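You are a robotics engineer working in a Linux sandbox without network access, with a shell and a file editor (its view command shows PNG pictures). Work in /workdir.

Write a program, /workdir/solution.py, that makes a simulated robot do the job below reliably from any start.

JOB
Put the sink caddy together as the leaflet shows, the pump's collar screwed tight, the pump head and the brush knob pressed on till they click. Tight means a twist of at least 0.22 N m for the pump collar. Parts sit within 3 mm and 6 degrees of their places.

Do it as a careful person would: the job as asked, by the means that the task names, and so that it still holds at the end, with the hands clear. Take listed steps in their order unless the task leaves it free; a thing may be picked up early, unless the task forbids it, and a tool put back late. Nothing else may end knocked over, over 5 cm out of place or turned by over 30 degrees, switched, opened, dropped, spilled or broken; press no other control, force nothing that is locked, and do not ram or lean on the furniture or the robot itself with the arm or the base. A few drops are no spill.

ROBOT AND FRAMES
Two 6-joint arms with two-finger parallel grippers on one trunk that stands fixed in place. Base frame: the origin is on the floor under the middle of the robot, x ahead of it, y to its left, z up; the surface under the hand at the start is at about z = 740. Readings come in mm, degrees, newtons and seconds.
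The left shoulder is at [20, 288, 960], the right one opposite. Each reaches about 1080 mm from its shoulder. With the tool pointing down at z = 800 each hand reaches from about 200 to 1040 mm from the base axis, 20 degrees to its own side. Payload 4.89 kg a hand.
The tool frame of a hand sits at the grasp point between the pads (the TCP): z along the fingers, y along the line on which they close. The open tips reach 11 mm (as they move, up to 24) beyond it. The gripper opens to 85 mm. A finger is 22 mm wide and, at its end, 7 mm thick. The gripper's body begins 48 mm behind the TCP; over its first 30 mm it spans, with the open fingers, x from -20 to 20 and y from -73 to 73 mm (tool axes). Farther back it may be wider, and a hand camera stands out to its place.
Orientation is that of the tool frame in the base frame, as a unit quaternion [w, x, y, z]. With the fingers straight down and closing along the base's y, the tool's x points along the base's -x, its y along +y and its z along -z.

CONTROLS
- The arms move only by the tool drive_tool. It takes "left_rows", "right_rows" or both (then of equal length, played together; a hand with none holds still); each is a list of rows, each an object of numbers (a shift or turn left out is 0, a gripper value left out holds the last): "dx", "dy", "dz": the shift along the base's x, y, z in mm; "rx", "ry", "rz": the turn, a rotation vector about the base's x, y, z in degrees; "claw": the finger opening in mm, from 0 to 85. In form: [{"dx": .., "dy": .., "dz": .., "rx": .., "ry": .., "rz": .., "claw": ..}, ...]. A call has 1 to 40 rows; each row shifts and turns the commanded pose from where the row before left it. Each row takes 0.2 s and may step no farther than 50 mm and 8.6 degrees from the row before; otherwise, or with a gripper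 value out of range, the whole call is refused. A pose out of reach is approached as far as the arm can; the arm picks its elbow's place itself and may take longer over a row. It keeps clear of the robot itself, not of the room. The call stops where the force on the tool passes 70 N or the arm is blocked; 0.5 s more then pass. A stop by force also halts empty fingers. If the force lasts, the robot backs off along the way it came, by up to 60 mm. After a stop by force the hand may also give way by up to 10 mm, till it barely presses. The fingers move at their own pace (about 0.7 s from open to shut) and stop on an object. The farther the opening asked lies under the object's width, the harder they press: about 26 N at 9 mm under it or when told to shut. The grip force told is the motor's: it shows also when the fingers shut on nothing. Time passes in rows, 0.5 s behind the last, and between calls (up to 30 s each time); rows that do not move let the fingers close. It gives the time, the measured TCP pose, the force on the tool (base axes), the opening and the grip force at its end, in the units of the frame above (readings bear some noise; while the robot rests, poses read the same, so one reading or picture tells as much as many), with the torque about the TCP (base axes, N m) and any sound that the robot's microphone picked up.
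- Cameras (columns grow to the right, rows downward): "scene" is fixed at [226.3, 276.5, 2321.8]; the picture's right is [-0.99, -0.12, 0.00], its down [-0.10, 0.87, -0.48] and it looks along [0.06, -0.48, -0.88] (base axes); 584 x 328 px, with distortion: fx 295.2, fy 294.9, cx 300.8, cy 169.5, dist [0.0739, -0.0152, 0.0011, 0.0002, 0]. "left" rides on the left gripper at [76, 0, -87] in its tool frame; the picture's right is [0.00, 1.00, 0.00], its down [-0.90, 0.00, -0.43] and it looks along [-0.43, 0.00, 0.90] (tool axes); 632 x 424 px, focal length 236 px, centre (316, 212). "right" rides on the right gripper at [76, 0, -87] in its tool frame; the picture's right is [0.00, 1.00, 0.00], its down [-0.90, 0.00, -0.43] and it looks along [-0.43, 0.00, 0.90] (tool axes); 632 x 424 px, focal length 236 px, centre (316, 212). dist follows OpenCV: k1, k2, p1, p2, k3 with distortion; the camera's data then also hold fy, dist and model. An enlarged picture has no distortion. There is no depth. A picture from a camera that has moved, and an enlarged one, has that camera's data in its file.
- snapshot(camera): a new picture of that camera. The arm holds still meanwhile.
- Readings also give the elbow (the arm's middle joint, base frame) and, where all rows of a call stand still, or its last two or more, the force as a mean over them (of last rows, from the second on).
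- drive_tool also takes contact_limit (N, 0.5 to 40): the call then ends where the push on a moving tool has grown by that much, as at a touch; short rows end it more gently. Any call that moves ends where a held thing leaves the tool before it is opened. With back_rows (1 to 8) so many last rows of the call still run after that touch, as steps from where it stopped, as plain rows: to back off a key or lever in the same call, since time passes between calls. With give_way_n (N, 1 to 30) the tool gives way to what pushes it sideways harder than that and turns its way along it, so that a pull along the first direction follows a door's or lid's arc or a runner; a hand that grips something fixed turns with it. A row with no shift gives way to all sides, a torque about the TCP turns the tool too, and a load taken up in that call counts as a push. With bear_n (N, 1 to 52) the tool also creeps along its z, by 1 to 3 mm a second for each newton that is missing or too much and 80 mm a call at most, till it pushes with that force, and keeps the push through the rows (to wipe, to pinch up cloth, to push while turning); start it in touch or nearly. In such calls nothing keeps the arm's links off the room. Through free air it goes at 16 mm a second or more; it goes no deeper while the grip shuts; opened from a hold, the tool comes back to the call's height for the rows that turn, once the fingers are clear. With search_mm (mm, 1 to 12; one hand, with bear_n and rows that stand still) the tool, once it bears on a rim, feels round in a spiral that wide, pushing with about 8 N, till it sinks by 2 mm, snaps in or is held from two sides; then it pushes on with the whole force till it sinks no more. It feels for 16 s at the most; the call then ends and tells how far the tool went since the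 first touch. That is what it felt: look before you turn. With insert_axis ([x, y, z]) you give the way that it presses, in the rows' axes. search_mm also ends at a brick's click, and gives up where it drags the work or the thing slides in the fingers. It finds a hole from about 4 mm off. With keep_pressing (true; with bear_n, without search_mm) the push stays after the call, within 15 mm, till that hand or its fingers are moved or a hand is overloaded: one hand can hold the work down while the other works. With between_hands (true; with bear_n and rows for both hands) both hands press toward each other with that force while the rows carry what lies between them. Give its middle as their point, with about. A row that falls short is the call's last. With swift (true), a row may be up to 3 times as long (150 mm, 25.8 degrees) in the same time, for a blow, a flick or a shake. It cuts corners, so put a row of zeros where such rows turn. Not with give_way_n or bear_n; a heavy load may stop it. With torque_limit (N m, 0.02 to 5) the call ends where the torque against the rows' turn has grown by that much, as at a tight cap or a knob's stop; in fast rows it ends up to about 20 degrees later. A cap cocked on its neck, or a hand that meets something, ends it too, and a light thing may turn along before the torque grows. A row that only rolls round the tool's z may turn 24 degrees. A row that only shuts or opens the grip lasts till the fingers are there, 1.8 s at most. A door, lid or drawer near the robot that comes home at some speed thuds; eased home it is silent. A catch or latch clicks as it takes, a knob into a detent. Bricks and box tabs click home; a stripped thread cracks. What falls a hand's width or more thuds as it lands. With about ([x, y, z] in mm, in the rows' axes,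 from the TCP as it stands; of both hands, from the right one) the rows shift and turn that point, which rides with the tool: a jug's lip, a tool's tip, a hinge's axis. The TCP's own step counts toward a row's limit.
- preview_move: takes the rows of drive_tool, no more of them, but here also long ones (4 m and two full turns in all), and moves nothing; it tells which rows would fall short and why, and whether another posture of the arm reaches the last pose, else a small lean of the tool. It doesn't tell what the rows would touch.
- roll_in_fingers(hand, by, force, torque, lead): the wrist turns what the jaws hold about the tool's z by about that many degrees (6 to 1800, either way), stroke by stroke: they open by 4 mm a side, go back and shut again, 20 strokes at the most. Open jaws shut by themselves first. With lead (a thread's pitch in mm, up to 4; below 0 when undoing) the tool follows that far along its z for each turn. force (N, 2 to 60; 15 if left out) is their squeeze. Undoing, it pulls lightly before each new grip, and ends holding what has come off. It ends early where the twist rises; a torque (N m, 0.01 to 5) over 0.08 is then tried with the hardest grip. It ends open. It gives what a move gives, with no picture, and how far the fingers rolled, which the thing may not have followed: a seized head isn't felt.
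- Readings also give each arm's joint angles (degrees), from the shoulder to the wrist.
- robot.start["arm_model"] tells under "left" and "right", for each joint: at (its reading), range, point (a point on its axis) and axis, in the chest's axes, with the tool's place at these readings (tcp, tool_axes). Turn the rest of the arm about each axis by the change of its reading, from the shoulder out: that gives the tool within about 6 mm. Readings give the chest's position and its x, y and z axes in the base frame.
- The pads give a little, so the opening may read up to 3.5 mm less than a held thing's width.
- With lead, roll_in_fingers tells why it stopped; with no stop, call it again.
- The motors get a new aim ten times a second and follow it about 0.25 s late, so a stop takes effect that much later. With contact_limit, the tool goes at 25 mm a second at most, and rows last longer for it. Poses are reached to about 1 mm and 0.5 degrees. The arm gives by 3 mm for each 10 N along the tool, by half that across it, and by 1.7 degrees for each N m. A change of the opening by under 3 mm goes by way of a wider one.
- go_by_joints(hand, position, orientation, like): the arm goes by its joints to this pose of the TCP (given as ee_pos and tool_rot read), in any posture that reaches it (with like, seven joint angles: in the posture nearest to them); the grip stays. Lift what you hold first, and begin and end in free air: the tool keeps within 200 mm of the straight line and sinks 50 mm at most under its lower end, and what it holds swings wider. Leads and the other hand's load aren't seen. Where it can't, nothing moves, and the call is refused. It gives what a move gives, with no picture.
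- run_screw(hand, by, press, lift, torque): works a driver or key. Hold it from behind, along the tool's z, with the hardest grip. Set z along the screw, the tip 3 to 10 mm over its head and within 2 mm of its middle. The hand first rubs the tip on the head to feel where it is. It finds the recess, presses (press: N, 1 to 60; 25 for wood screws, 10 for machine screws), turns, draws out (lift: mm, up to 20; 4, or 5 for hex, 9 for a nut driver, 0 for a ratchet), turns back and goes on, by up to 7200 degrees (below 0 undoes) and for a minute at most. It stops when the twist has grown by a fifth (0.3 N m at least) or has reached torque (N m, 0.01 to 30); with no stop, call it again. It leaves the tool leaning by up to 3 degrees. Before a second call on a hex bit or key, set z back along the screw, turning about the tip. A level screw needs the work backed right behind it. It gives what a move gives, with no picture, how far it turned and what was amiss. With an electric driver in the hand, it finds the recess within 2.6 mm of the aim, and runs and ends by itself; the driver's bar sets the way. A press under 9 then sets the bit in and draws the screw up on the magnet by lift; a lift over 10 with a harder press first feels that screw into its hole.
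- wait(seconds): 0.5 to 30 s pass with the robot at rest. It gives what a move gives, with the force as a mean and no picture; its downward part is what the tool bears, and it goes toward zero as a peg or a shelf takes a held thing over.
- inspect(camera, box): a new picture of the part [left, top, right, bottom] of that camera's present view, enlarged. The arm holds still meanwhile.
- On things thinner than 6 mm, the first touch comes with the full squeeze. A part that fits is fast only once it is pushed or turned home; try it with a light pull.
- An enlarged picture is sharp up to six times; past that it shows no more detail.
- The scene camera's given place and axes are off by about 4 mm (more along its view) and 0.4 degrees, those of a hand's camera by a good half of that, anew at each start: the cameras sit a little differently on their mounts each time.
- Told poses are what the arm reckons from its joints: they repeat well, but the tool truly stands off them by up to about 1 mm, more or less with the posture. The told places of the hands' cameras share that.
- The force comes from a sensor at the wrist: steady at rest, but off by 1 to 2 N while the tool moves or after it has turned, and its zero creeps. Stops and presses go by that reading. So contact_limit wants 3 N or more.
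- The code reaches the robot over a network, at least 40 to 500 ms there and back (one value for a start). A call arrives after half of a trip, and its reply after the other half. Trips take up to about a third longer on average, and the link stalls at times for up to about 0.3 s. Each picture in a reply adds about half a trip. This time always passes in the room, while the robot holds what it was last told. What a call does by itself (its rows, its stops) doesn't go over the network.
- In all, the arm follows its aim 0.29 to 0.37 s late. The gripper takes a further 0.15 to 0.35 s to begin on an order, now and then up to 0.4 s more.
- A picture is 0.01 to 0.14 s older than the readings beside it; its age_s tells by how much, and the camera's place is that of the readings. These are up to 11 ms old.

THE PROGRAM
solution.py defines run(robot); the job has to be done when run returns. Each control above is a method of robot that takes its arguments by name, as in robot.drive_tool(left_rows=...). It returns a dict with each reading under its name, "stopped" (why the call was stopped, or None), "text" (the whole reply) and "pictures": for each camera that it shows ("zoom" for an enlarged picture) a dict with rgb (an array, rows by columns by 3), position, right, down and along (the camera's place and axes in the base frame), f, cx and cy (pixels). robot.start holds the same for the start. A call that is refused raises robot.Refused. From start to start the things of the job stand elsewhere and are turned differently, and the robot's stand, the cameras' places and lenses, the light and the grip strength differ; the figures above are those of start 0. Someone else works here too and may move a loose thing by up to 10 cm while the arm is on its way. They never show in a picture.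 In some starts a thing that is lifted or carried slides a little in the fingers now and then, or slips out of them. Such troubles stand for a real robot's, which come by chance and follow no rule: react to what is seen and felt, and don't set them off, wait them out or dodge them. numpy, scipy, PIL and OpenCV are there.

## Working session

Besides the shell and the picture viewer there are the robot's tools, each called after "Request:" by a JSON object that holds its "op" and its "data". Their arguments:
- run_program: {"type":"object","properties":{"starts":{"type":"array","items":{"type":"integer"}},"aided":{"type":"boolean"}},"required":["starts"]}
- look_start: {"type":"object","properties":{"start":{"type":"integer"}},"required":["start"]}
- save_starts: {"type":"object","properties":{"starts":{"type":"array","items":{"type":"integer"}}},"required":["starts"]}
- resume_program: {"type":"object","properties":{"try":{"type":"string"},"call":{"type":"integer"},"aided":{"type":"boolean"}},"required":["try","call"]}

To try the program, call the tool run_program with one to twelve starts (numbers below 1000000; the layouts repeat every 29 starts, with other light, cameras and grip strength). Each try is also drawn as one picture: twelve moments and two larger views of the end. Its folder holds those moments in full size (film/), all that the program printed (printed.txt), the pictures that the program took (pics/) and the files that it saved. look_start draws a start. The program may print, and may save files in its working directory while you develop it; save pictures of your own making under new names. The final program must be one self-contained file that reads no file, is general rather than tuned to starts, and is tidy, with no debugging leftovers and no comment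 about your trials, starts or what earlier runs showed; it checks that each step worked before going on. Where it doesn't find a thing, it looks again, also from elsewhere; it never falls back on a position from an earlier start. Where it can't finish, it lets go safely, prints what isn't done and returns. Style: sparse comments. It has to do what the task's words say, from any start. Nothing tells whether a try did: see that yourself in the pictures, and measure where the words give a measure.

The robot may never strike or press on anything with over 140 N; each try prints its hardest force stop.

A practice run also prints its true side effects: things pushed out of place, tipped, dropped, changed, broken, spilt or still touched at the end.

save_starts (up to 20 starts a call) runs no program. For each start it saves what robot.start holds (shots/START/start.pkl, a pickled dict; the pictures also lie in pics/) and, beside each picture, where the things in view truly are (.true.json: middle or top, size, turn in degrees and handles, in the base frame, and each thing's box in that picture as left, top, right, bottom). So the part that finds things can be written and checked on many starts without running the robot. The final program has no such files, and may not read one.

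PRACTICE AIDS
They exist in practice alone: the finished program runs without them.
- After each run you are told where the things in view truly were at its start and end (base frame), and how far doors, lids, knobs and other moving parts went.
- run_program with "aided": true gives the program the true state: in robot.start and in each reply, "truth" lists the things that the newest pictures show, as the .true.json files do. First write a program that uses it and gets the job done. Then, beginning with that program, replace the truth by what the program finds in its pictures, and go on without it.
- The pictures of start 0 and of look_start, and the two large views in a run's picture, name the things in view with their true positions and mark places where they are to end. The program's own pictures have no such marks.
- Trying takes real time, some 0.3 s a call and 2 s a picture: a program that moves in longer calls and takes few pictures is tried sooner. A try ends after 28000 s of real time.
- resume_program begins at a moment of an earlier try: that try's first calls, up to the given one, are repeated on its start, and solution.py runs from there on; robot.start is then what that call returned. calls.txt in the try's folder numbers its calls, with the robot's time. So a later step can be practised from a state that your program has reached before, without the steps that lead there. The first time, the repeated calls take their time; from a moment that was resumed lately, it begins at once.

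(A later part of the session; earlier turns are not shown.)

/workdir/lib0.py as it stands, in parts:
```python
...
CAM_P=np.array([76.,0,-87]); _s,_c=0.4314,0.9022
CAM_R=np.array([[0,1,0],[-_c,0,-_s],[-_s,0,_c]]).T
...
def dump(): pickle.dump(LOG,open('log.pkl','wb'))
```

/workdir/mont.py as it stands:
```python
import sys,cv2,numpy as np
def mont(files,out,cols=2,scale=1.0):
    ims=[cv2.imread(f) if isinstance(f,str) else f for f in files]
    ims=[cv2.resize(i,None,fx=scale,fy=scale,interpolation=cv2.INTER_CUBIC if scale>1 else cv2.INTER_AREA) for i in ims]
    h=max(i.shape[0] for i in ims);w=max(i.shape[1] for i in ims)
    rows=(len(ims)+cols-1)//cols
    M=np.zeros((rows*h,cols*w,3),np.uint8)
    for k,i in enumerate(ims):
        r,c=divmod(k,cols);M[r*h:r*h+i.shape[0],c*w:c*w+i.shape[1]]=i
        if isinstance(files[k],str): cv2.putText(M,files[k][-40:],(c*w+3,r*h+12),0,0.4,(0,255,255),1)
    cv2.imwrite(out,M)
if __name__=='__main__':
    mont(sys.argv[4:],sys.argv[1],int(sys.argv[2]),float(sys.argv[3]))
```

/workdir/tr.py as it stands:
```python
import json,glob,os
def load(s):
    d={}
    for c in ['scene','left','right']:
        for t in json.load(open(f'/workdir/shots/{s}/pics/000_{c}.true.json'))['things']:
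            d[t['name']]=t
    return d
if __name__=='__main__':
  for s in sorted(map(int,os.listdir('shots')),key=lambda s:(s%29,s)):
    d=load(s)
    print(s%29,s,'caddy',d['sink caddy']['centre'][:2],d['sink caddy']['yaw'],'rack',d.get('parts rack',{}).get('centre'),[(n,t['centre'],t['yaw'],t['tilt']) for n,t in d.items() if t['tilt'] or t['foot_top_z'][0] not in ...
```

View /workdir/view/a.png

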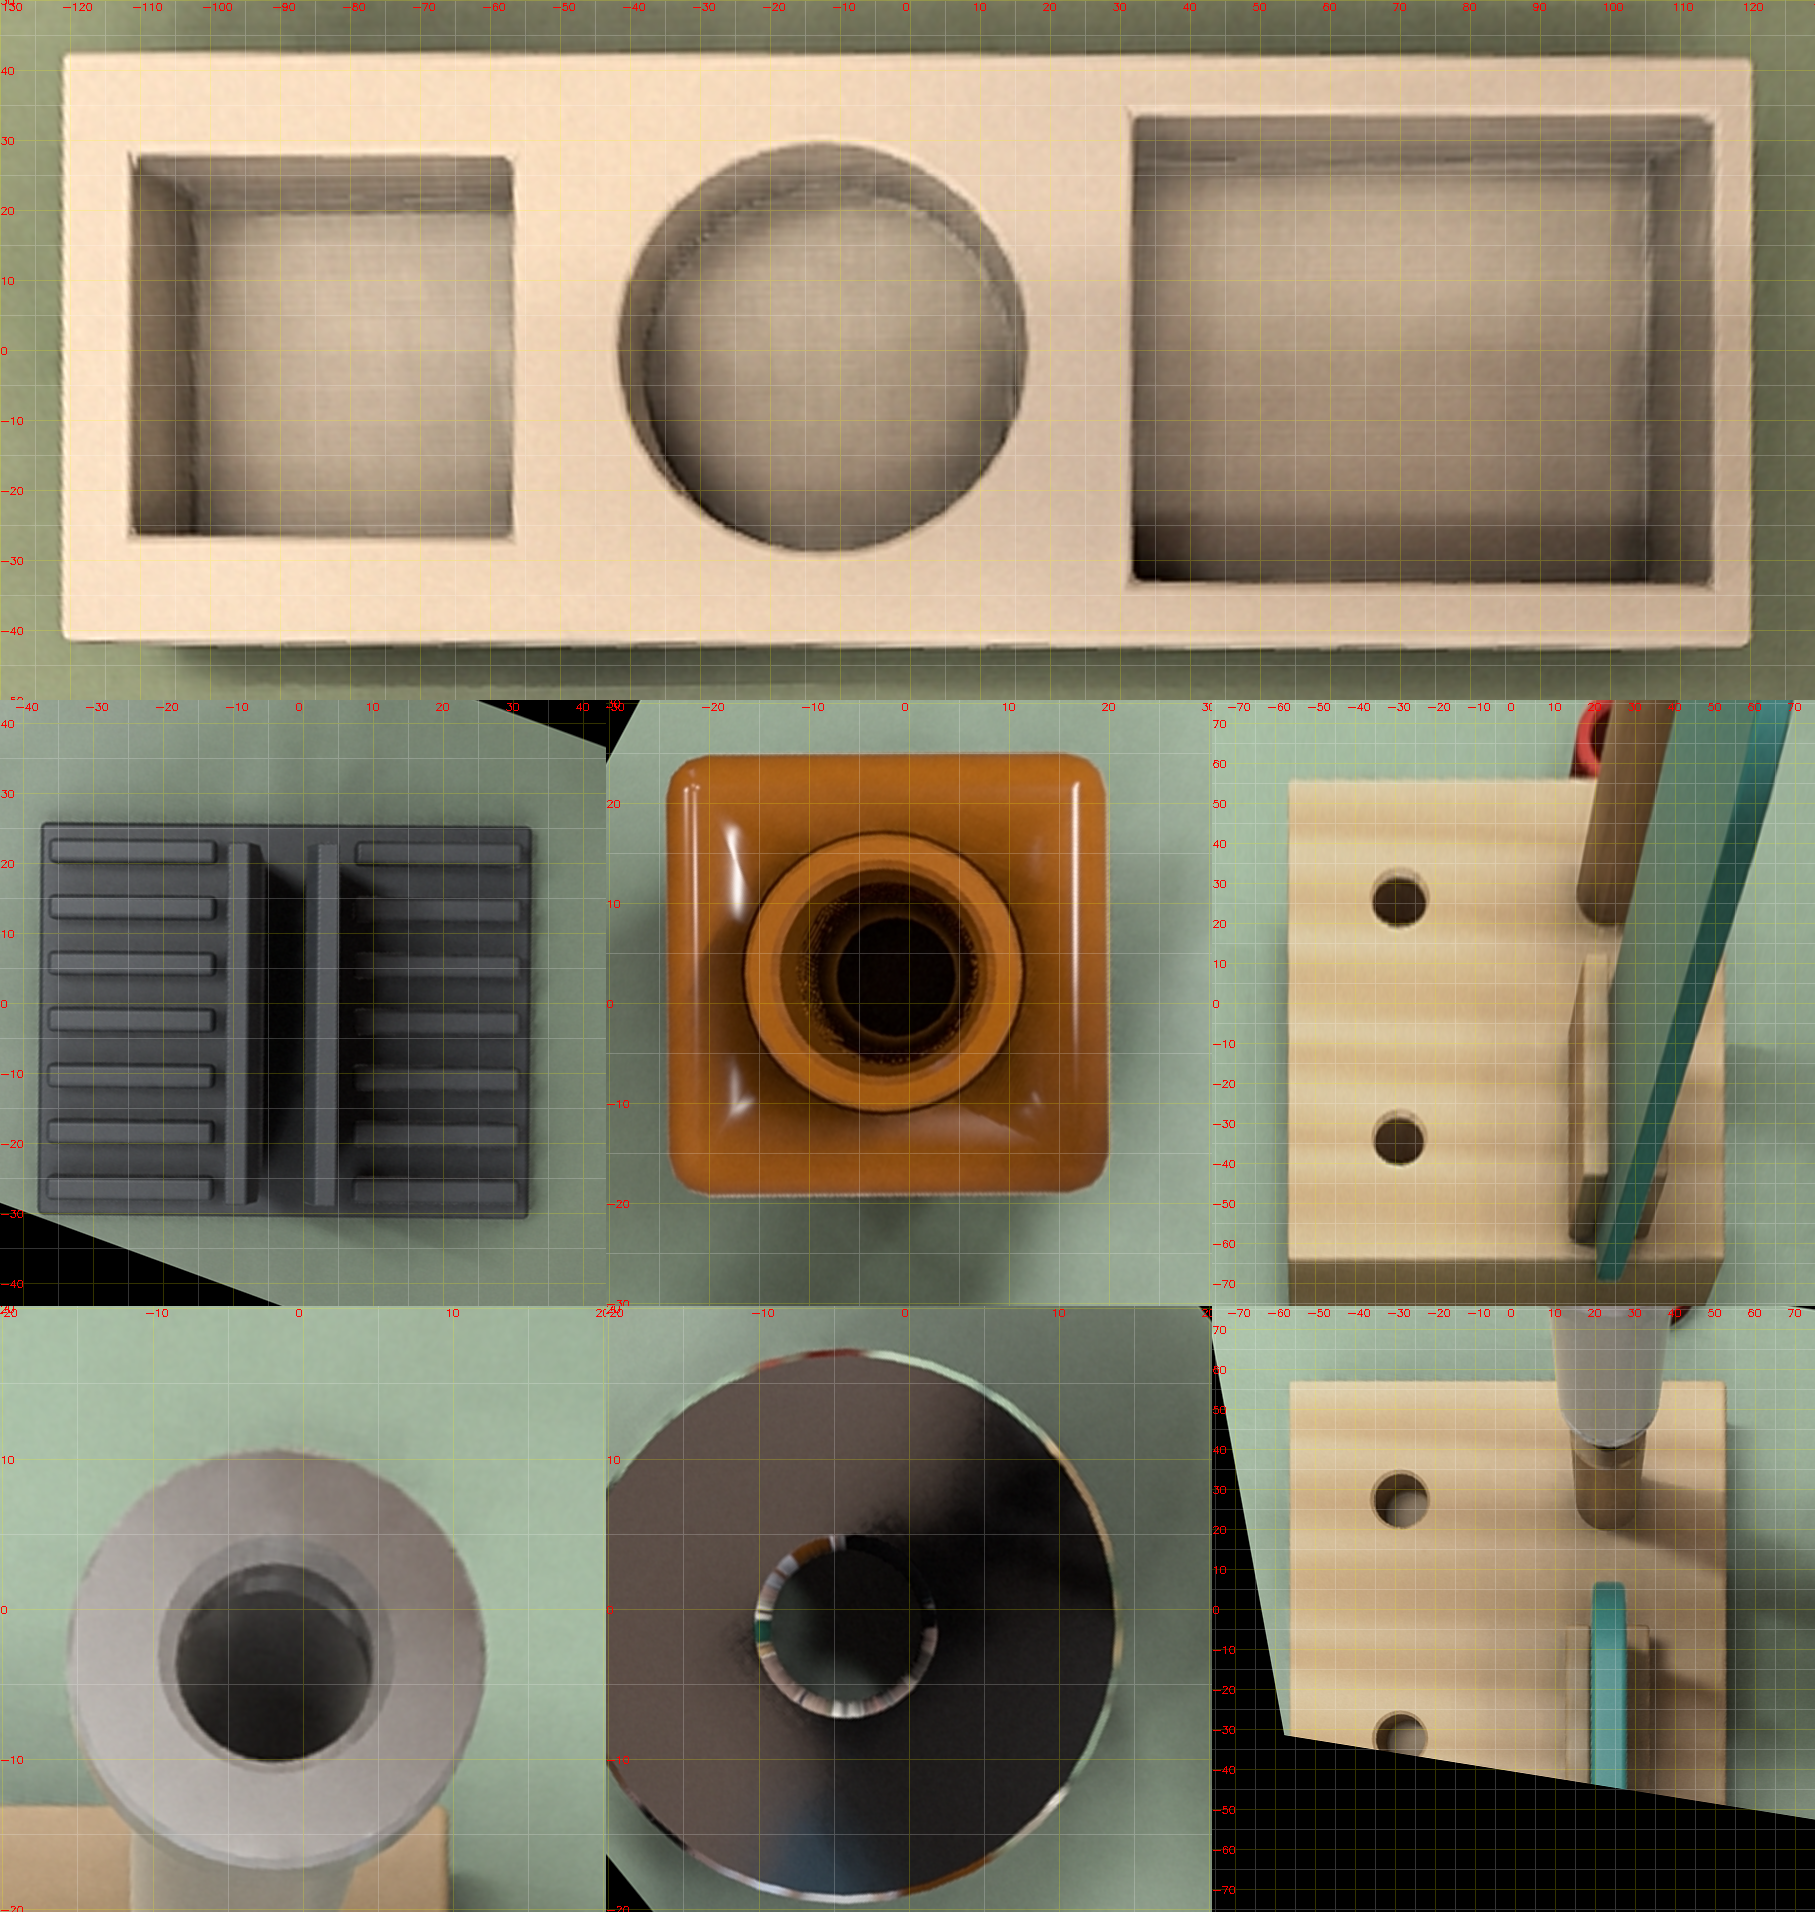

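```bash
mkdir -p /workdir/src; cd /workdir; cat > src/a_geom.py <<'E'
"""Assembles the sink caddy in the order of its leaflet. Lengths are in mm, angles in degrees."""
import cv2
import numpy as np
from scipy import ndimage
from scipy.spatial.transform import Rotation

X, Y, Z = np.eye(3)
TABLE = 740.0


# ---------------------------------------------------------------- geometry

def unit(v):
    return v / np.maximum(np.linalg.norm(v, axis=-1, keepdims=True), 1e-9)


def turn(axis, degrees):
    return cv2.Rodrigues(unit(np.asarray(axis, float)) * np.radians(degrees))[0]


def rotvec(R):
    return Rotation.from_matrix(R).as_rotvec(degrees=True)


def angle(a, b):
    return np.degrees(np.arccos(np.clip(unit(a) @ unit(b), -1, 1)))


def align(a, b):
    """The shortest turn that takes direction a to direction b."""
    axis = np.cross(a, b)
    return turn(axis if np.linalg.norm(axis) > 1e-9 else X, angle(a, b))


def heading(v):
    return np.degrees(np.arctan2(v[1], v[0]))


def wrap(degrees, period=360):
    return (degrees + period / 2) % period - period / 2


class Pose:
    def __init__(self, p=(0, 0, 0), R=np.eye(3)):
        self.p, self.R = np.array(p, float), np.array(R, float)

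    def __matmul__(self, other):
        return Pose(self.apply(other.p), self.R @ other.R)

    def __add__(self, shift):
        return Pose(self.p + shift, self.R)

    def apply(self, points):
        return np.asarray(points, float) @ self.R.T + self.p

    def local(self, points):
        return (np.asarray(points, float) - self.p) @ self.R

    def inv(self):
        return Pose(-self.p @ self.R, self.R.T)

    def turned(self, R, about):
        return Pose(R @ (self.p - about) + about, R @ self.R)

    @property
    def axis(self):
        return self.R[:, 2]

    @property
    def yaw(self):
        return heading(self.R[:, 0])


def outline(a, b, r, steps):
    """Corners of a rectangle with half sizes a, b and corner radius r, anticlockwise."""
    if a == b == r:
        t = (np.arange(4 * steps) + 0.5) * np.pi / 2 / steps
        return r * np.stack([np.cos(t), np.sin(t)], 1)
    t = (np.arange(4)[:, None] + np.linspace(0, 1, steps)).ravel() * np.pi / 2
    signs = np.repeat([[1, 1], [-1, 1], [-1, -1], [1, -1]], steps, 0)
    return signs * [a - r, b - r] + r * np.stack([np.cos(t), np.sin(t)], 1)


class Solid:
    """Rounded rectangles (z, a, b, r) stacked along z."""

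    def __init__(self, levels, at=(0, 0), seen=True):
        self.levels, self.at, self.seen = np.array(levels, float), np.array(at, float), seen
        _, a, b, r = self.levels[0]
        steps = 12 if a == b == r else 5 if r else 1
        self.rings = np.array([np.c_[outline(a, b, r, steps) + at, np.full(4 * steps, z)]
                               for z, a, b, r in self.levels])

    def distance(self, P):
        zs = self.levels[:, 0]
        a, b, r = (np.interp(P[..., 2], zs, self.levels[:, k]) for k in (1, 2, 3))
        u, v = np.abs(P[..., 0] - self.at[0]) - a + r, np.abs(P[..., 1] - self.at[1]) - b + r
        side = np.hypot(np.maximum(u, 0), np.maximum(v, 0)) + np.minimum(np.maximum(u, v), 0) - r
        end = np.maximum(zs[0] - P[..., 2], P[..., 2] - zs[-1])
        return np.hypot(np.maximum(side, 0), np.maximum(end, 0)) + np.minimum(np.maximum(side, end), 0)

    def edges(self):
        """Rows of start, end and the normals of the two faces that meet there."""
        V = self.rings
        W = np.roll(V, -1, 1)
        sides = unit(np.cross(W[1:] - V[:-1], V[1:] - W[:-1]))
        cap = np.broadcast_to(Z, V[:1].shape)
        faces = np.concatenate([-cap, sides, cap])
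        around = np.stack([V, W, faces[:-1], faces[1:]], 2)
        upward = np.stack([V[:-1], V[1:], sides, np.roll(sides, 1, 1)], 2)
        return np.concatenate([around.reshape(-1, 4, 3), upward.reshape(-1, 4, 3)])

    def skin(self, spacing):
        low, high = self.rings.min((0, 1)), self.rings.max((0, 1))
        points = []
        for z in np.linspace(low[2], high[2], int((high[2] - low[2]) / spacing) + 2):
            a, b, r = (np.interp(z, self.levels[:, 0], self.levels[:, k]) for k in (1, 2, 3))
            for k in np.arange(1, 0, -spacing / min(a, b)) if z in (low[2], high[2]) else [1]:
                loop = outline(a * k, b * k, r * k, 5) + self.at
                loop = np.r_[loop, loop[:1]]
                way = np.r_[0, np.cumsum(np.linalg.norm(np.diff(loop, axis=0), axis=1))]
                s = np.linspace(0, way[-1], int(way[-1] / spacing) + 4, endpoint=False)
                points.append(np.c_[np.interp(s, way, loop[:, 0]), np.interp(s, way, loop[:, 1]), 0 * s + z])
        return np.concatenate(points)


def lathe(*profile, **options):
    return Solid([(z, r, r, r) for r, z in profile], **options)


def block(a, b, low, high, **options):
    return Solid([(low, a, b, 0), (high, a, b, 0)], **options)


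def rim(a, b, r, z, at=(0, 0), facing=Z):
    """The edge of a hole in a flat face."""
    loop = outline(a, b, r, 12 if r else 1) + at
    V = np.c_[loop, np.full(len(loop), z)]
    normal = np.broadcast_to(facing, V.shape)
    return np.stack([V, np.roll(V, -1, 0), normal, normal], 1)


def bore(r, z, **options):
    return rim(r, r, r, z, **options)


class Shape:
    def __init__(self, solids, rims=(), creases=False):
        self.solids = solids
        corners = np.concatenate([s.rings.reshape(-1, 3) for s in solids])
        self.corners, self.height = corners, corners[:, 2].max()
        self.middle = (corners.min(0) + corners.max(0)) / 2
        self.radius = np.linalg.norm(corners - self.middle, axis=1).max()
        self.skin = np.concatenate([s.skin(np.clip(self.radius / 7, 3, 7)) for s in solids])
        edges = np.concatenate([s.edges() for s in solids if s.seen])
        drawn = ((edges[:, 2] * edges[:, 3]).sum(1) < 0.5) & creases
        edges = np.concatenate([edges, *rims])
        drawn = np.r_[drawn, np.ones(len(edges) - len(drawn), bool)]
        span = edges[:, 1] - edges[:, 0]
        length = np.linalg.norm(span, axis=1)
        count = np.ceil(length / np.clip(self.radius / 20, 1, 3.5)).astype(int)
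        of = np.repeat(np.arange(len(edges)), count)
        along = np.concatenate([(np.arange(n) + 0.5) / max(n, 1) for n in count])
        self.points = edges[of, 0] + span[of] * along[:, None]
        self.tangents, self.normals, self.drawn = unit(span[of]), edges[of, 2:], drawn[of]
        self.lengths = length[of] / count[of]

    def distance(self, P):
        return np.min([s.distance(P) for s in self.solids], 0)

    def hides(self, P, eye, depth=0.2):
        """Which of the points P lie behind this shape, seen from the eye."""
        ray = unit(eye - P)
        nearest = ((self.middle - P) * ray).sum(1)
        near = np.linalg.norm(P + np.maximum(nearest, 0)[:, None] * ray - self.middle, axis=1) < self.radius + 3
        steps = np.linspace(np.maximum(nearest[near] - self.radius, 0.8), nearest[near] + self.radius, 36).T
        hidden = np.zeros(len(P), bool)
        hidden[near] = (self.distance(P[near, None] + steps[..., None] * ray[near, None]) < -depth).any(1)
        return hidden

    def visible_edges(self, eye):
        facing = np.einsum('nkj,nj->nk', self.normals, eye - self.points) > 0
        border = facing[:, 0] != facing[:, 1]
        index = np.flatnonzero(border | (self.drawn & facing[:, 0]))
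        index = index[~self.hides(self.points[index], eye)]
        return index, border[index]
E
cat > cal.py <<'E'
exec(open('src/a_geom.py').read())
import pickle,sys
from lib0 import q2R,CAM_P,CAM_R
from tr import load
from scipy.optimize import least_squares
np.set_printoptions(precision=2,suppress=True,linewidth=200)
def campose(l):
    c=l['cam'];A=np.stack([c['right'],c['down'],c['along']],1);u,_,v=np.linalg.svd(A)
    return Pose(c['position'],u@v)
u,_,v=np.linalg.svd(CAM_R);NOM=Pose(CAM_P,u@v)
def delta(x): return Pose(x[:3],Rotation.from_rotvec(x[3:],degrees=True).as_matrix())
def pj(c,C,P):
    q=C.local(P);return q[...,:2]/q[...,2:]*c['f']+[c['cx']-.5,c['cy']-.5]
def match(c,C,P,Tn,rng):
    im=cv2.GaussianBlur(c['rgb'].astype(np.float32),(0,0),.8)
    uv=pj(c,C,P);t=unit(pj(c,C,P+.1*Tn)-uv);n=t[:,::-1]*[1,-1]
    s=np.arange(-rng-1,rng+1.01,.5)
    pr=0
    for k in(-1,0,1):
        g=(uv[:,None]+k*t[:,None]+s[None,:,None]*n[:,None]).astype(np.float32)
        pr=pr+cv2.remap(im,g[...,0],g[...,1],cv2.INTER_CUBIC,borderMode=cv2.BORDER_REPLICATE)/3
    G=np.linalg.norm(pr[:,2:]-pr[:,:-2],axis=2);s=s[1:-1]
    k=np.clip(G.argmax(1),1,len(s)-2);i=np.arange(len(k))
    a,b,d=G[i,k-1],G[i,k],G[i,k+1]
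    off=s[k]+.5*np.clip(.5*(a-d)/np.minimum(a-2*b+d,-1e-6),-1,1)
    ok=(b>8)&(b>=a)&(b>=d)&(uv>4).all(1)&(uv<[627,419]).all(1)
    return uv+off[:,None]*n,n,ok
def caddy(q):
    return [rim(q[0],q[1],0,31.7),rim(q[2],q[2],0,31.7,at=(q[3],0)),bore(q[4],31.7,at=(q[5],0)),rim(q[6],q[7],0,31.7,at=(q[8],0))]
def samp(q):
    P=[];T=[]
    for e in caddy(q):
        al=np.linspace(.08,.92,20) if len(e)==4 else [.5]
        for a in al: P.append(e[:,0]*(1-a)+e[:,1]*a);T.append(unit(e[:,1]-e[:,0]))
    return np.concatenate(P),np.concatenate(T)
def bundle(L,T,mode='cam'):
    t=T['sink caddy'];q0=np.array([120,42,27.2,-84,29.1,-12,41.4,33.2,73.5])
    def C(l,x): return (campose(l)@NOM.inv() if mode=='cam' else Pose(l['p'],(campose(l)@NOM.inv()).R))@Pose(CAM_P)@delta(x[:6])@Pose(R=NOM.R)
    def O(x): return Pose([*t['centre'][:2],740],turn(Z,t['yaw']+x[9]))+x[6:9]
    def Q(x): return q0+np.r_[0,0,x[10:]]
    x=np.zeros(17)
    for rng in (12,6,3,2):
        P,Tn=samp(Q(x));M=[match(l['cam'],C(l,x),O(x).apply(P),Tn@O(x).R.T,rng) for l in L]
        def res(x,each=False):
            P=O(x).apply(samp(Q(x))[0])
            r=[((pj(l['cam'],C(l,x),P)-m)*n).sum(1)[ok] for l,(m,n,ok) in zip(L,M)]
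            return r if each else np.concatenate(r)
        x=least_squares(res,x,loss='cauchy',f_scale=rng/5).x
    return x,Q(x),np.array([np.median(abs(r)) for r in res(x,True)])
if __name__=='__main__':
  out={}
  for s in (1,30,59):
    LL=pickle.load(open(f'runs/009_start{s}/log.pkl','rb'));T=load(1)
    for h in('left','right'):
        L=[l for l in LL if l['hand']==h and l['name']=='caddy']
        if s==1: print(np.array([campose(l).p-l['p']-(campose(l)@NOM.inv()).R@CAM_P for l in L]).T)
        for mode in('cam','tool'):
            x,q,r=bundle(L,T,mode);print(s,h,mode,x[:6],x[6:10],q[2:],r);out[s,h,mode]=x
  pickle.dump(out,open('cal.pkl','wb'))
E
python3 cal.py
```

```text
[[ 0.31 -0.25 -0.13 -0.27  0.53 -0.08]
 [-0.27 -0.33 -0.   -0.52 -0.06  0.31]
 [-0.47 -0.65 -0.78 -0.86 -0.47 -0.74]]
1 left cam [-0.17 -0.33 -2.6   0.    0.42 -0.23] [ 0.49 -0.43 -0.96 -0.12] [ 27.1  -83.15  29.1  -12.11  44.16  33.29  75.8 ] [0.16 0.18 0.26 0.26 0.14 0.16]
1 left tool [-0.18 -0.52 -2.01  0.02  0.38 -0.37] [ 0.55 -0.37 -0.98  0.03] [ 27.11 -83.2   29.13 -12.12  44.18  33.29  75.84] [0.17 0.14 0.18 0.12 0.14 0.16]
[[-0.06 -0.18 -0.44 -0.05 -0.31 -0.72]
 [-0.87 -0.32 -0.48 -0.41 -0.79 -0.9 ]
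 [ 0.27  0.12  0.17  0.49  0.18  0.27]]
1 right cam [-0.37 -0.6   1.23  0.05  0.1   0.16] [-0.04 -0.6   0.11 -0.31] [ 27.21 -83.19  29.21 -12.03  44.13  33.36  75.9 ] [0.14 0.1  0.11 0.12 0.09 0.1 ]
1 right tool [-0.76 -1.2   1.09 -0.03  0.13  0.16] [ 0.37  0.07  0.05 -0.33] [ 27.2  -83.14  29.21 -11.95  44.08  33.36  75.92] [0.17 0.11 0.19 0.25 0.13 0.15]
30 left cam [-1.49 -0.67  2.61 -0.06  0.28  0.13] [ 0.16  0.57 -1.88 -0.37] [ 27.08 -83.11  29.09 -12.04  44.13  33.28  75.89] [0.17 0.1  0.1  0.28 0.17 0.13]
30 left tool [-1.71 -0.09  2.47  0.04  0.29  0.17] [ 0.11  0.38 -0.95 -0.4 ] [ 27.09 -83.1   29.1  -12.03  44.13  33.28  75.9 ] [0.15 0.12 0.15 0.32 0.13 0.14]
30 right cam [-1.62 -1.37  2.12 -0.06 -0.02  0.02] [ 0.84 -0.22 -0.43 -0.16] [ 27.09 -83.12  29.14 -12.03  44.13  33.32  75.94] [0.18 0.1  0.13 0.24 0.15 0.13]
30 right tool [-2.   -0.78  1.6  -0.02  0.01  0.26] [-0.08  0.34 -0.1  -0.41] [ 27.07 -83.01  29.13 -11.96  44.09  33.31  75.92] [0.22 0.11 0.11 0.12 0.12 0.16]
59 left cam [ 1.95  1.8  -1.96  0.17  0.13 -0.13] [-0.21  0.   -1.   -0.28] [ 27.21 -83.23  29.2  -12.04  44.17  33.35  75.91] [0.15 0.27 0.19 0.14 0.14 0.17]
59 left tool [ 1.18  1.73 -1.74  0.16  0.23 -0.19] [-0.01 -0.13 -0.53 -0.23] [ 27.17 -83.19  29.18 -12.07  44.16  33.32  75.86] [0.15 0.2  0.18 0.09 0.11 0.12]
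59 right cam [-3.98 -0.04  5.28  0.13  0.11  0.2 ] [-0.28  0.78  1.12 -0.51] [ 27.19 -83.11  29.21 -11.95  41.3   33.34  73.15] [0.23 0.14 0.16 0.11 0.12 0.12]
59 right tool [-3.99  0.02  5.51  0.16  0.06  0.06] [ 0.28 -0.08  0.63 -0.36] [ 27.18 -83.21  29.22 -12.04  41.35  33.35  73.12] [0.16 0.21 0.16 0.11 0.11 0.13]
```

```bash
cd /workdir; cat > cal2.py <<'E'
import cal
from cal import *
from mont import mont
def lines(q,w):
    P=[];T=[]
    a=np.linspace(0,1,14)[:,None]
    L=[((-11+q[0],0,-18),(-11+q[0],0,4)),((-5,0,11+q[1]),(5,0,11+q[1])),((9.5,2,9.7+q[2]),(9.5,6.5,9.7+q[2])),((11,1.3+q[3],-17),(11,1.3+q[6],5)),((11,7.5+q[4],-17),(11,7.5+q[7],5)),((11,2.3,-20+q[5]),(11,6.5,-20+q[5]))]
    L[0]=((-11+q[0],0,-18),(-11+q[8],0,4))
    for sg in(1,-1):
        for A,B in L:
            A=(np.array(A)+[0,w/2,0])*[1,sg,1];B=(np.array(B)+[0,w/2,0])*[1,sg,1]
            P.append(A+(B-A)*a);T.append(np.tile(unit(B-A),(14,1)))
    return np.concatenate(P),np.concatenate(T)
def bundle2(L,T):
    t=T['sink caddy'];q0=np.array([120,42,27.15,-83.1,29.15,-12,41.3,33.3,73.1]);P0,Tn=samp(q0)
    def C(l,x): return Pose(l['p'],(campose(l)@NOM.inv()).R)@Pose(CAM_P)@delta(x[:6])@Pose(R=NOM.R)
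    def O(x): return Pose([*t['centre'][:2],740],turn(Z,t['yaw']+x[9]))+x[6:9]
    x=np.zeros(10)
    for rng in (12,6,3,2):
        M=[match(l['cam'],C(l,x),O(x).apply(P0),Tn@O(x).R.T,rng) for l in L]
        def res(x):
            P=O(x).apply(P0)
            return np.concatenate([((pj(l['cam'],C(l,x),P)-m)*n).sum(1)[ok] for l,(m,n,ok) in zip(L,M)])
        x=least_squares(res,x,loss='cauchy',f_scale=rng/5).x
    return x
D=[]
for s in (1,30,59):
    LL=pickle.load(open(f'runs/009_start{s}/log.pkl','rb'));T=load(1)
    for h in('left','right'):
        x=bundle2([l for l in LL if l['hand']==h and l['name']=='caddy'],T)
        D.append((x[:6],[l for l in LL if l['hand']==h and l['name']=='fing85']))
Cm=lambda x:Pose(CAM_P)@delta(x)@Pose(R=NOM.R)
q=np.zeros(9);xs=np.array([d[0] for d in D])
for rng in (14,8,4,3):
    P,Tn=lines(q,85.15)
    M=[[match(l['cam'],Cm(x),P,Tn,rng) for l in d[1]] for x,d in zip(xs,D)]
    def res(v):
        P=lines(v[:9],85.15)[0];xs=v[9:].reshape(-1,6)
        r=[((pj(l['cam'],Cm(x),P)-m)*n).sum(1)[ok] for x,d,MM in zip(xs,D,M) for l,(m,n,ok) in zip(d[1],MM)]
        return np.r_[np.concatenate(r),(xs-[d[0] for d in D]).mean(0)*30]
    v=least_squares(res,np.r_[q,xs.ravel()],loss='soft_l1',f_scale=rng/10).x;q=v[:9];xs=v[9:].reshape(-1,6)
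    print(q,np.median(abs(res(v))))
print(xs);print(xs-[d[0] for d in D])
for x,d in zip(xs,D):
    print([ (Cm(x)@Cm(d[0]).inv()).apply(p)-p for p in np.array([[0,0,10],[0,0,80],[50,0,120]])])
ims=[]
for x,d in list(zip(xs,D))[4:]:
    for l in d[1]:
        im=l['cam']['rgb'][...,::-1].copy()
        for u in pj(l['cam'],Cm(x),lines(q,85.15)[0]): cv2.circle(im,tuple(np.round(u*8).astype(int)),8,(0,0,255),-1,cv2.LINE_AA,3)
        ims.append(im)
mont(ims,'view/a.png')
E
python3 cal2.py
```

```text
[ 0.28 -0.58  0.04  0.34 -0.75  0.55  0.33 -0.71  0.18] 0.3610937072427466
[ 0.27 -0.58 -0.03  0.33 -0.77  1.12  0.33 -0.83  0.22] 0.21789631935928716
[ 0.27 -0.58 -0.04  0.34 -0.77  1.53  0.33 -0.83  0.24] 0.1822651091811057
[ 0.27 -0.59 -0.1   0.33 -0.77  1.93  0.33 -0.83  0.25] 0.1416181105863958
[[-0.18 -0.42 -2.09 -0.06  0.5  -0.02]
 [-0.2   0.39  1.35  0.28 -0.18  0.68]
 [-2.12 -1.61  1.88 -0.24  0.41 -0.24]
 [-2.06 -0.79  1.69  0.02  0.11  0.17]
 [ 1.47  1.12 -1.85  0.05  0.09 -0.37]
 [-4.17  0.17  6.15  0.21  0.1   0.24]]
[[ 0.03  0.27 -0.1  -0.04  0.11  0.34]
 [ 0.52  1.51  0.08  0.3  -0.29  0.51]
 [-0.46 -1.49 -0.47 -0.27  0.13 -0.42]
 [-0.15 -0.01  0.3   0.05  0.12 -0.1 ]
 [ 0.25 -0.53 -0.26 -0.09 -0.13 -0.19]
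 [-0.21  0.19  0.45  0.06  0.05  0.18]]
[array([ 0.23, -0.11,  0.05]), array([ 0.37, -0.05,  0.05]), array([ 0.45,  0.27, -0.05])]
[array([ 0.04,  0.34, -0.29]), array([-0.32, -0.02, -0.3 ]), array([-0.52,  0.21, -0.04])]
[array([-0.23, -0.51, -0.3 ]), array([-0.07, -0.18, -0.3 ]), array([ 0.02, -0.36, -0.42])]
[array([0.04, 0.04, 0.45]), array([ 0.19, -0.01,  0.45]), array([ 0.27, -0.14,  0.35])]
[array([ 0.02, -0.11, -0.44]), array([-0.14, -0.  , -0.44]), array([-0.24, -0.1 , -0.33])]
[array([-0.12, -0.13,  0.51]), array([-0.06, -0.2 ,  0.51]), array([-0.02, -0.09,  0.47])]
```

View /workdir/view/a.png

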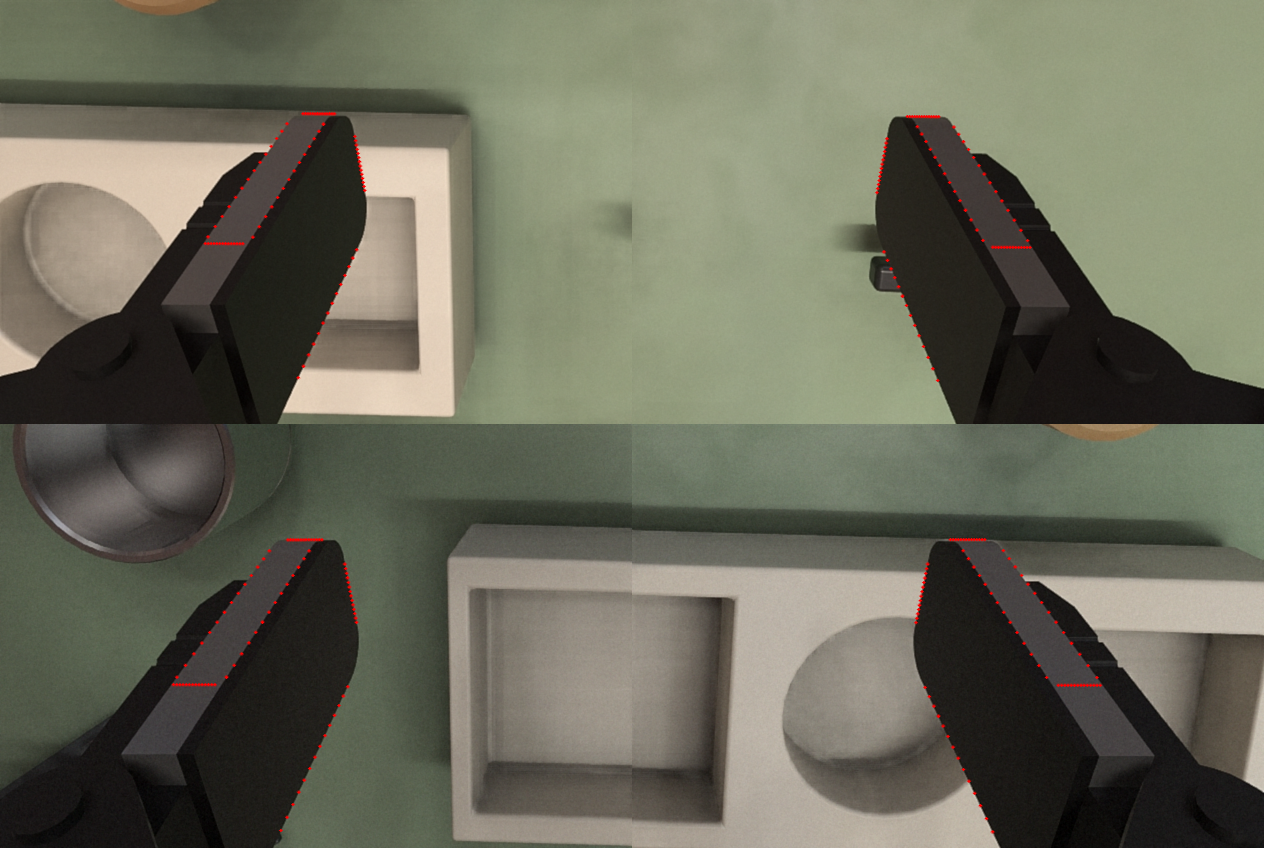

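```bash
cd /workdir; sed -i 's/-20+q\[5\]/-26.8+q[5]/g; s/(9.5,2,9.7+q\[2\]),(9.5,6.5,9.7+q\[2\])/(9.5,1.5,9.1+q[2]),(9.5,6,9.1+q[2])/; s/q\[3\],-17/q[3],-25/; s/q\[4\],-17/q[4],-25/; s/(11,6.5,-26.8/(11,6,-26.8/' cal2.py; python3 cal2.py; cat > t2.py <<'E'
from cal import *
for f in ['008_start0','009_start1','009_start30','009_start59']:
  LL=pickle.load(open(f'runs/{f}/log.pkl','rb'))
  for h in('left','right'):
    L=[l for l in LL if l['hand']==h]
    if not L: continue
    A=np.concatenate([np.c_[(campose(l)@NOM.inv()).R,np.eye(3)] for l in L]);b=np.concatenate([campose(l).p-l['p']-(campose(l)@NOM.inv()).R@CAM_P for l in L])
    x=np.linalg.lstsq(np.r_[A,np.eye(6)*.3],np.r_[b,np.zeros(6)])[0];print(f,h,x,np.std(A@x-b))
E
python3 t2.py
```

```text
[ 0.28 -0.59  0.5   0.34 -0.79  0.01  0.32 -0.74  0.17] 0.2465871423884411
[ 0.27 -0.59  0.42  0.35 -0.77  0.02  0.32 -0.81  0.22] 0.1383079805559616
[ 0.27 -0.59  0.35  0.35 -0.76  0.02  0.33 -0.83  0.24] 0.10453404483561576
[ 0.28 -0.59  0.33  0.35 -0.76  0.02  0.33 -0.82  0.24] 0.09487717589303474
[[ 0.04 -0.3  -1.93 -0.03  0.34  0.03]
 [-0.48 -0.77  1.16  0.03  0.05  0.21]
 [-2.04 -1.22  1.93 -0.16  0.35 -0.08]
 [-1.95 -0.98  1.77 -0.01  0.03  0.08]
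 [ 1.23  1.89 -2.02  0.2   0.25 -0.05]
 [-4.08 -0.    6.23  0.18  0.02  0.16]]
[[ 0.26  0.39  0.06 -0.02 -0.05  0.38]
 [ 0.24  0.36 -0.11  0.05 -0.06  0.05]
 [-0.37 -1.11 -0.42 -0.19  0.07 -0.26]
 [-0.05 -0.2   0.38  0.01  0.04 -0.19]
 [ 0.02  0.24 -0.44  0.06  0.03  0.13]
 [-0.11  0.02  0.53  0.04 -0.03  0.1 ]]
[array([ 0.17, -0.09, -0.  ]), array([ 0.11, -0.07, -0.  ]), array([0.08, 0.28, 0.04])]
[array([ 0.13,  0.22, -0.19]), array([ 0.06,  0.16, -0.19]), array([ 0.01,  0.17, -0.13])]
[array([-0.25, -0.47, -0.32]), array([-0.15, -0.24, -0.32]), array([-0.1 , -0.33, -0.39])]
[array([0.02, 0.02, 0.42]), array([ 0.06, -0.  ,  0.42]), array([ 0.09, -0.17,  0.39])]
[array([ 0.08, -0.03, -0.4 ]), array([ 0.11, -0.11, -0.4 ]), array([ 0.13, -0.04, -0.42])]
[array([-0.15, -0.16,  0.49]), array([-0.19, -0.2 ,  0.49]), array([-0.21, -0.14,  0.51])]
008_start0 right [ 0.24  0.56  0.38 -0.62  0.4   0.47] 0.2693057333352981
009_start1 left [-0.37 -0.14  0.22 -0.01 -0.02 -0.55] 0.12904724267903583
009_start1 right [-0.13 -0.22  0.32 -0.45 -0.57  0.56] 0.10484571763511695
009_start30 left [-0.18  0.06  0.15  0.08  0.16 -0.61] 0.08516291690439083
009_start30 right [-0.16  0.04 -0.1   0.77 -0.6   0.25] 0.1523960766617994
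009_start59 left [-0.26  0.06  0.26 -0.24  0.11 -0.52] 0.11862888744688882
009_start59 right [-0.27  0.08  0.07 -0.51  0.8   0.31] 0.0978111420516842
```

```bash
cd /workdir; cat > src/b_parts.py <<'E'


# ---------------------------------------------------------------- the parts

SHAPES = {
    'caddy': Shape([block(119.8, 41.8, 1, 31.7)],
                   [rim(27.2, 27.2, 0, 31.7, (-83.1, 0)), bore(29.2, 31.7, at=(-12, 0)),
                    rim(41.3, 33.3, 0, 31.7, (73.1, 0))]),
    'rack': Shape([block(55, 60, 0, 22), lathe((8, 22), (8, 60), at=(25, 30)),
                   block(2.5, 24, 22, 36, at=(18.7, -30), seen=False),
                   block(2.5, 24, 22, 36, at=(31.3, -30), seen=False)],
                  [bore(7, 22, at=(-27.5, y)) for y in (-30, 30)]),
    'bottle': Shape([Solid([(z, 26 - cut, 26 - cut, 4.5 - cut) for z, cut in
                            ((0, 2), (2, 0), (84, 0), (86, 0.5), (87.4, 2), (88, 4))]),
                     lathe((13.3, 88), (13.3, 95), (14, 96), (14, 106), (13.5, 108))], [bore(10.2, 108)]),
    'seal': Shape([lathe((14, 0), (14, 8))], [bore(10.3, 8)]),
    'barrel': Shape([lathe((3, 0), (3, 47), (9.5, 52), (9.5, 101)), lathe((14, 101), (14, 104))],
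                    [bore(6.7, 104)]),
    'spring': Shape([lathe((5.4, 0), (5.4, 34))]),
    'piston': Shape([lathe((5.5, 0), (6.25, 1), (6.25, 14)), lathe((4.5, 14), (4.5, 49), (3.5, 50))]),
    'collar': Shape([lathe((18.4, 0), (18.4, 29))], [bore(18.1, 29), bore(6, 29)]),
    'head': Shape([lathe((13, 0), (13, 20), (11, 22)), block(4.5, 14, 12, 20, at=(0, -26))]),
    'cup': Shape([lathe((28, 0), (28, 36))], [bore(27.8, 36), bore(25.3, 36)]),
    'brush': Shape([lathe((21.5, 0), (21.5, 24), seen=False), lathe((22.5, 24), (22.5, 42), (19.5, 45)),
                    lathe((6, 45), (6, 56.5), (4.5, 58))]),
    'knob': Shape([lathe((12.5, 0), (12.5, 14), (17.7, 23), (17.7, 36), (15.5, 41), (10, 44.5), (2, 46))]),
    'grid': Shape([block(40, 32, 0, 3), block(38, 29.5, 3, 6, seen=False),
                   block(2.2, 26, 3, 32, at=(5.8, 0)), block(2.2, 26, 3, 32, at=(-5.8, 0))]),
    'fin': Shape([Solid([(z, 2.9, b, 0) for z, b in
                         ((0, 30), (57, 30), (64, 28.6), (69.7, 24.7), (73.6, 19), (75, 12))])]),
}
E
cat > dev.py <<'E'
import glob,pickle,json,sys,os,time
for f in sorted(glob.glob('/workdir/src/*.py')): exec(compile(open(f).read(),f,'exec'))
exec(open('/workdir/truthpose.py').read())
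from mont import mont
from tr import load
np.set_printoptions(precision=2,suppress=True,linewidth=200)
E
cat > truthpose.py <<'E'
NAMES={'sink caddy':'caddy','parts rack':'rack','soap bottle':'bottle','neck seal':'seal','pump barrel':'barrel','pump spring':'spring','pump piston':'piston','pump collar':'collar','pump head':'head','brush cup':'cup','brush head':'brush','brush knob':'knob','drain grid':'grid','sponge fin':'fin'}
def true_poses(things):
    out={}
    for t in things:
        if t['name'] in NAMES:
            n=NAMES[t['name']];R=turn(Z,t['yaw'])@turn(Y,t['tilt'])
            out[n]=Pose(np.array(t['centre'])-R@SHAPES[n].middle,R)
    return out
E
cat > t3.py <<'E'
from dev import *
from lib0 import proj
import collections
S=collections.defaultdict(list)
def feat(rgb):
    l=np.log(rgb.astype(np.float32)+12);return np.stack([l[...,1]-(l[...,0]+l[...,2])/2,l[...,0]-l[...,2],l.mean(-1)],-1)
ims=[]
for s in sorted(map(int,os.listdir('shots'))):
    d=pickle.load(open(f'shots/{s}/start.pkl','rb'))
    for h in('left','right','scene'):
        c=d['pictures'][h];F=feat(cv2.GaussianBlur(c['rgb'],(0,0),.8))
        m=(F[...,0]>.06)&(F[...,0]<.3)&(abs(F[...,1])<.4)&(F[...,2]>4.2)
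        ref=np.median(F[m],0);S['ref'+h].append(ref);S['table'].append((F[m]-ref)[::50])
        if s in(1,3,22,41) :
            G=F-ref;ims+=[np.clip(128+G[...,[0,0,0]]*800,0,255).astype(np.uint8)]
for k,v in S.items(): print(k,np.percentile(np.vstack(v),[0,2,50,98,100],axis=0).T)
mont(ims,'view/a.png',3,.8)
E
python3 t3.py
```

```text
refleft [[ 0.1   0.1   0.12  0.15  0.15]
 [-0.04 -0.03  0.13  0.24  0.28]
 [ 4.78  4.8   5.05  5.24  5.31]]
table [[-0.1  -0.05  0.    0.02  0.21]
 [-0.64 -0.04  0.    0.09  0.44]
 [-1.14 -0.56  0.    0.22  0.55]]
refright [[ 0.09  0.09  0.12  0.14  0.14]
 [-0.03  0.01  0.13  0.23  0.33]
 [ 4.72  4.79  5.06  5.31  5.4 ]]
refscene [[nan nan nan nan nan]
 [nan nan nan nan nan]
 [nan nan nan nan nan]]
numpy/_core/fromnumeric.py:3860: RuntimeWarning: Mean of empty slice.
  return _methods._mean(a, axis=axis, dtype=dtype,
numpy/_core/_methods.py:136: RuntimeWarning: invalid value encountered in divide
  ret = um.true_divide(
```

View /workdir/view/a.png

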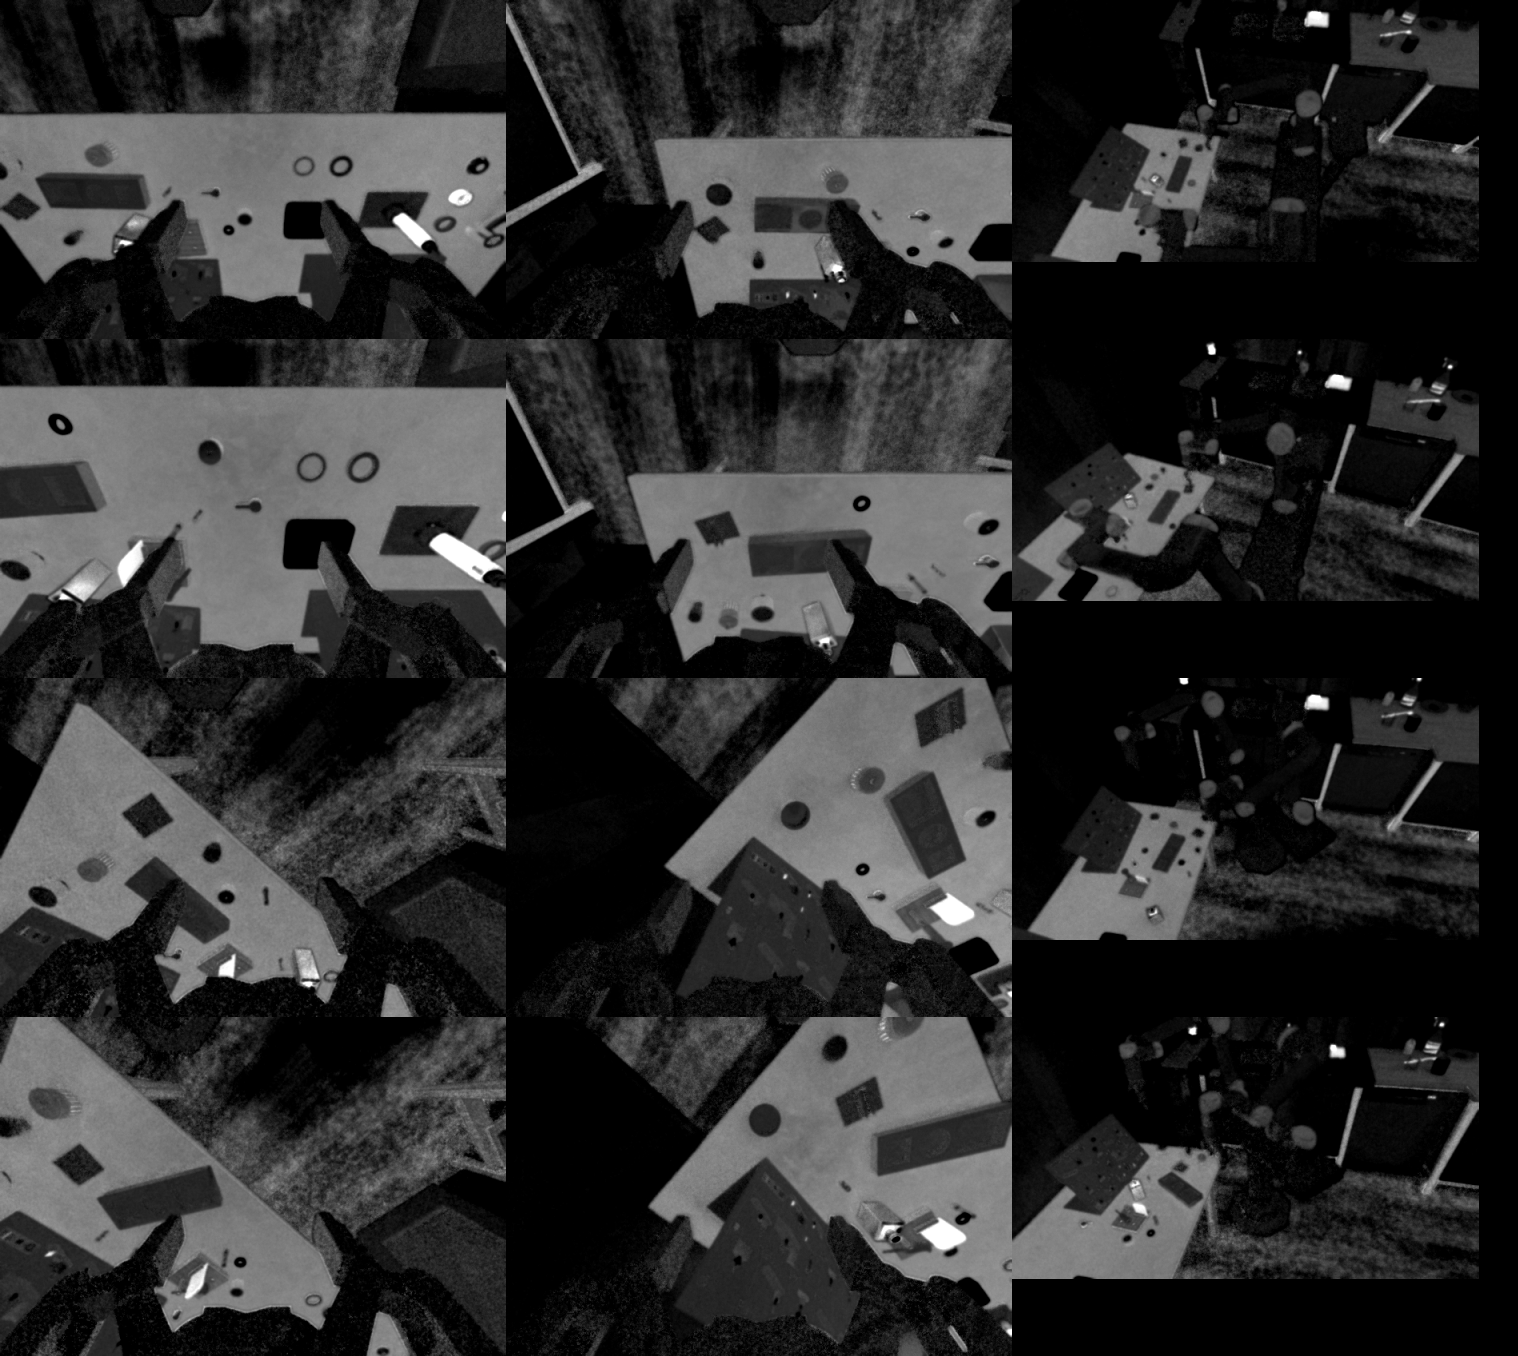

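```bash
cd /workdir; cat > t3.py <<'E'
from dev import *
def feat(rgb):
    l=np.log(rgb.astype(np.float32)+12);return np.stack([l[...,1]-(l[...,0]+l[...,2])/2,l[...,0]-l[...,2],l.mean(-1)],-1)
A=[];B=[]
for s in sorted(map(int,os.listdir('shots'))):
    d=pickle.load(open(f'shots/{s}/start.pkl','rb'))
    for h in('left','right','scene'):
        c=d['pictures'][h];F=feat(cv2.GaussianBlur(c['rgb'],(0,0),.8))
        m=(F[...,0]>.06)&(F[...,0]<.3)&(abs(F[...,1])<.4)&(F[...,2]>4.2)
        g=c['rgb'][...,1].astype(np.float32)
        if h=='scene': A.append((m.mean(),f'shots/{s}/pics/000_{h}.png'))
        else: B.append((np.median(abs(g-cv2.blur(g,(3,3)))[m]),np.percentile(abs(cv2.Laplacian(g,-1)),99.7),np.median(g[m]),np.median(F[m][:,1]),f'shots/{s}/pics/000_{h}.png'))
A.sort();print(A[:5])
mont([a[1] for a in A[:3]]+[max(B)[-1],min(B,key=lambda b:b[1])[-1],max(B,key=lambda b:b[2])[-1],min(B,key=lambda b:b[2])[-1],max(B,key=lambda b:b[3])[-1],min(B,key=lambda b:b[3])[-1]],'view/a.png',3,.9)
E
python3 t3.py
```

```text
[(np.float64(0.0), 'shots/2/pics/000_scene.png'), (np.float64(0.011834906448379551), 'shots/53/pics/000_scene.png'), (np.float64(0.015003758770464417), 'shots/5/pics/000_scene.png'), (np.float64(0.024682592716338124), 'shots/46/pics/000_scene.png'), (np.float64(0.053405863681924494), 'shots/33/pics/000_scene.png')]
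```

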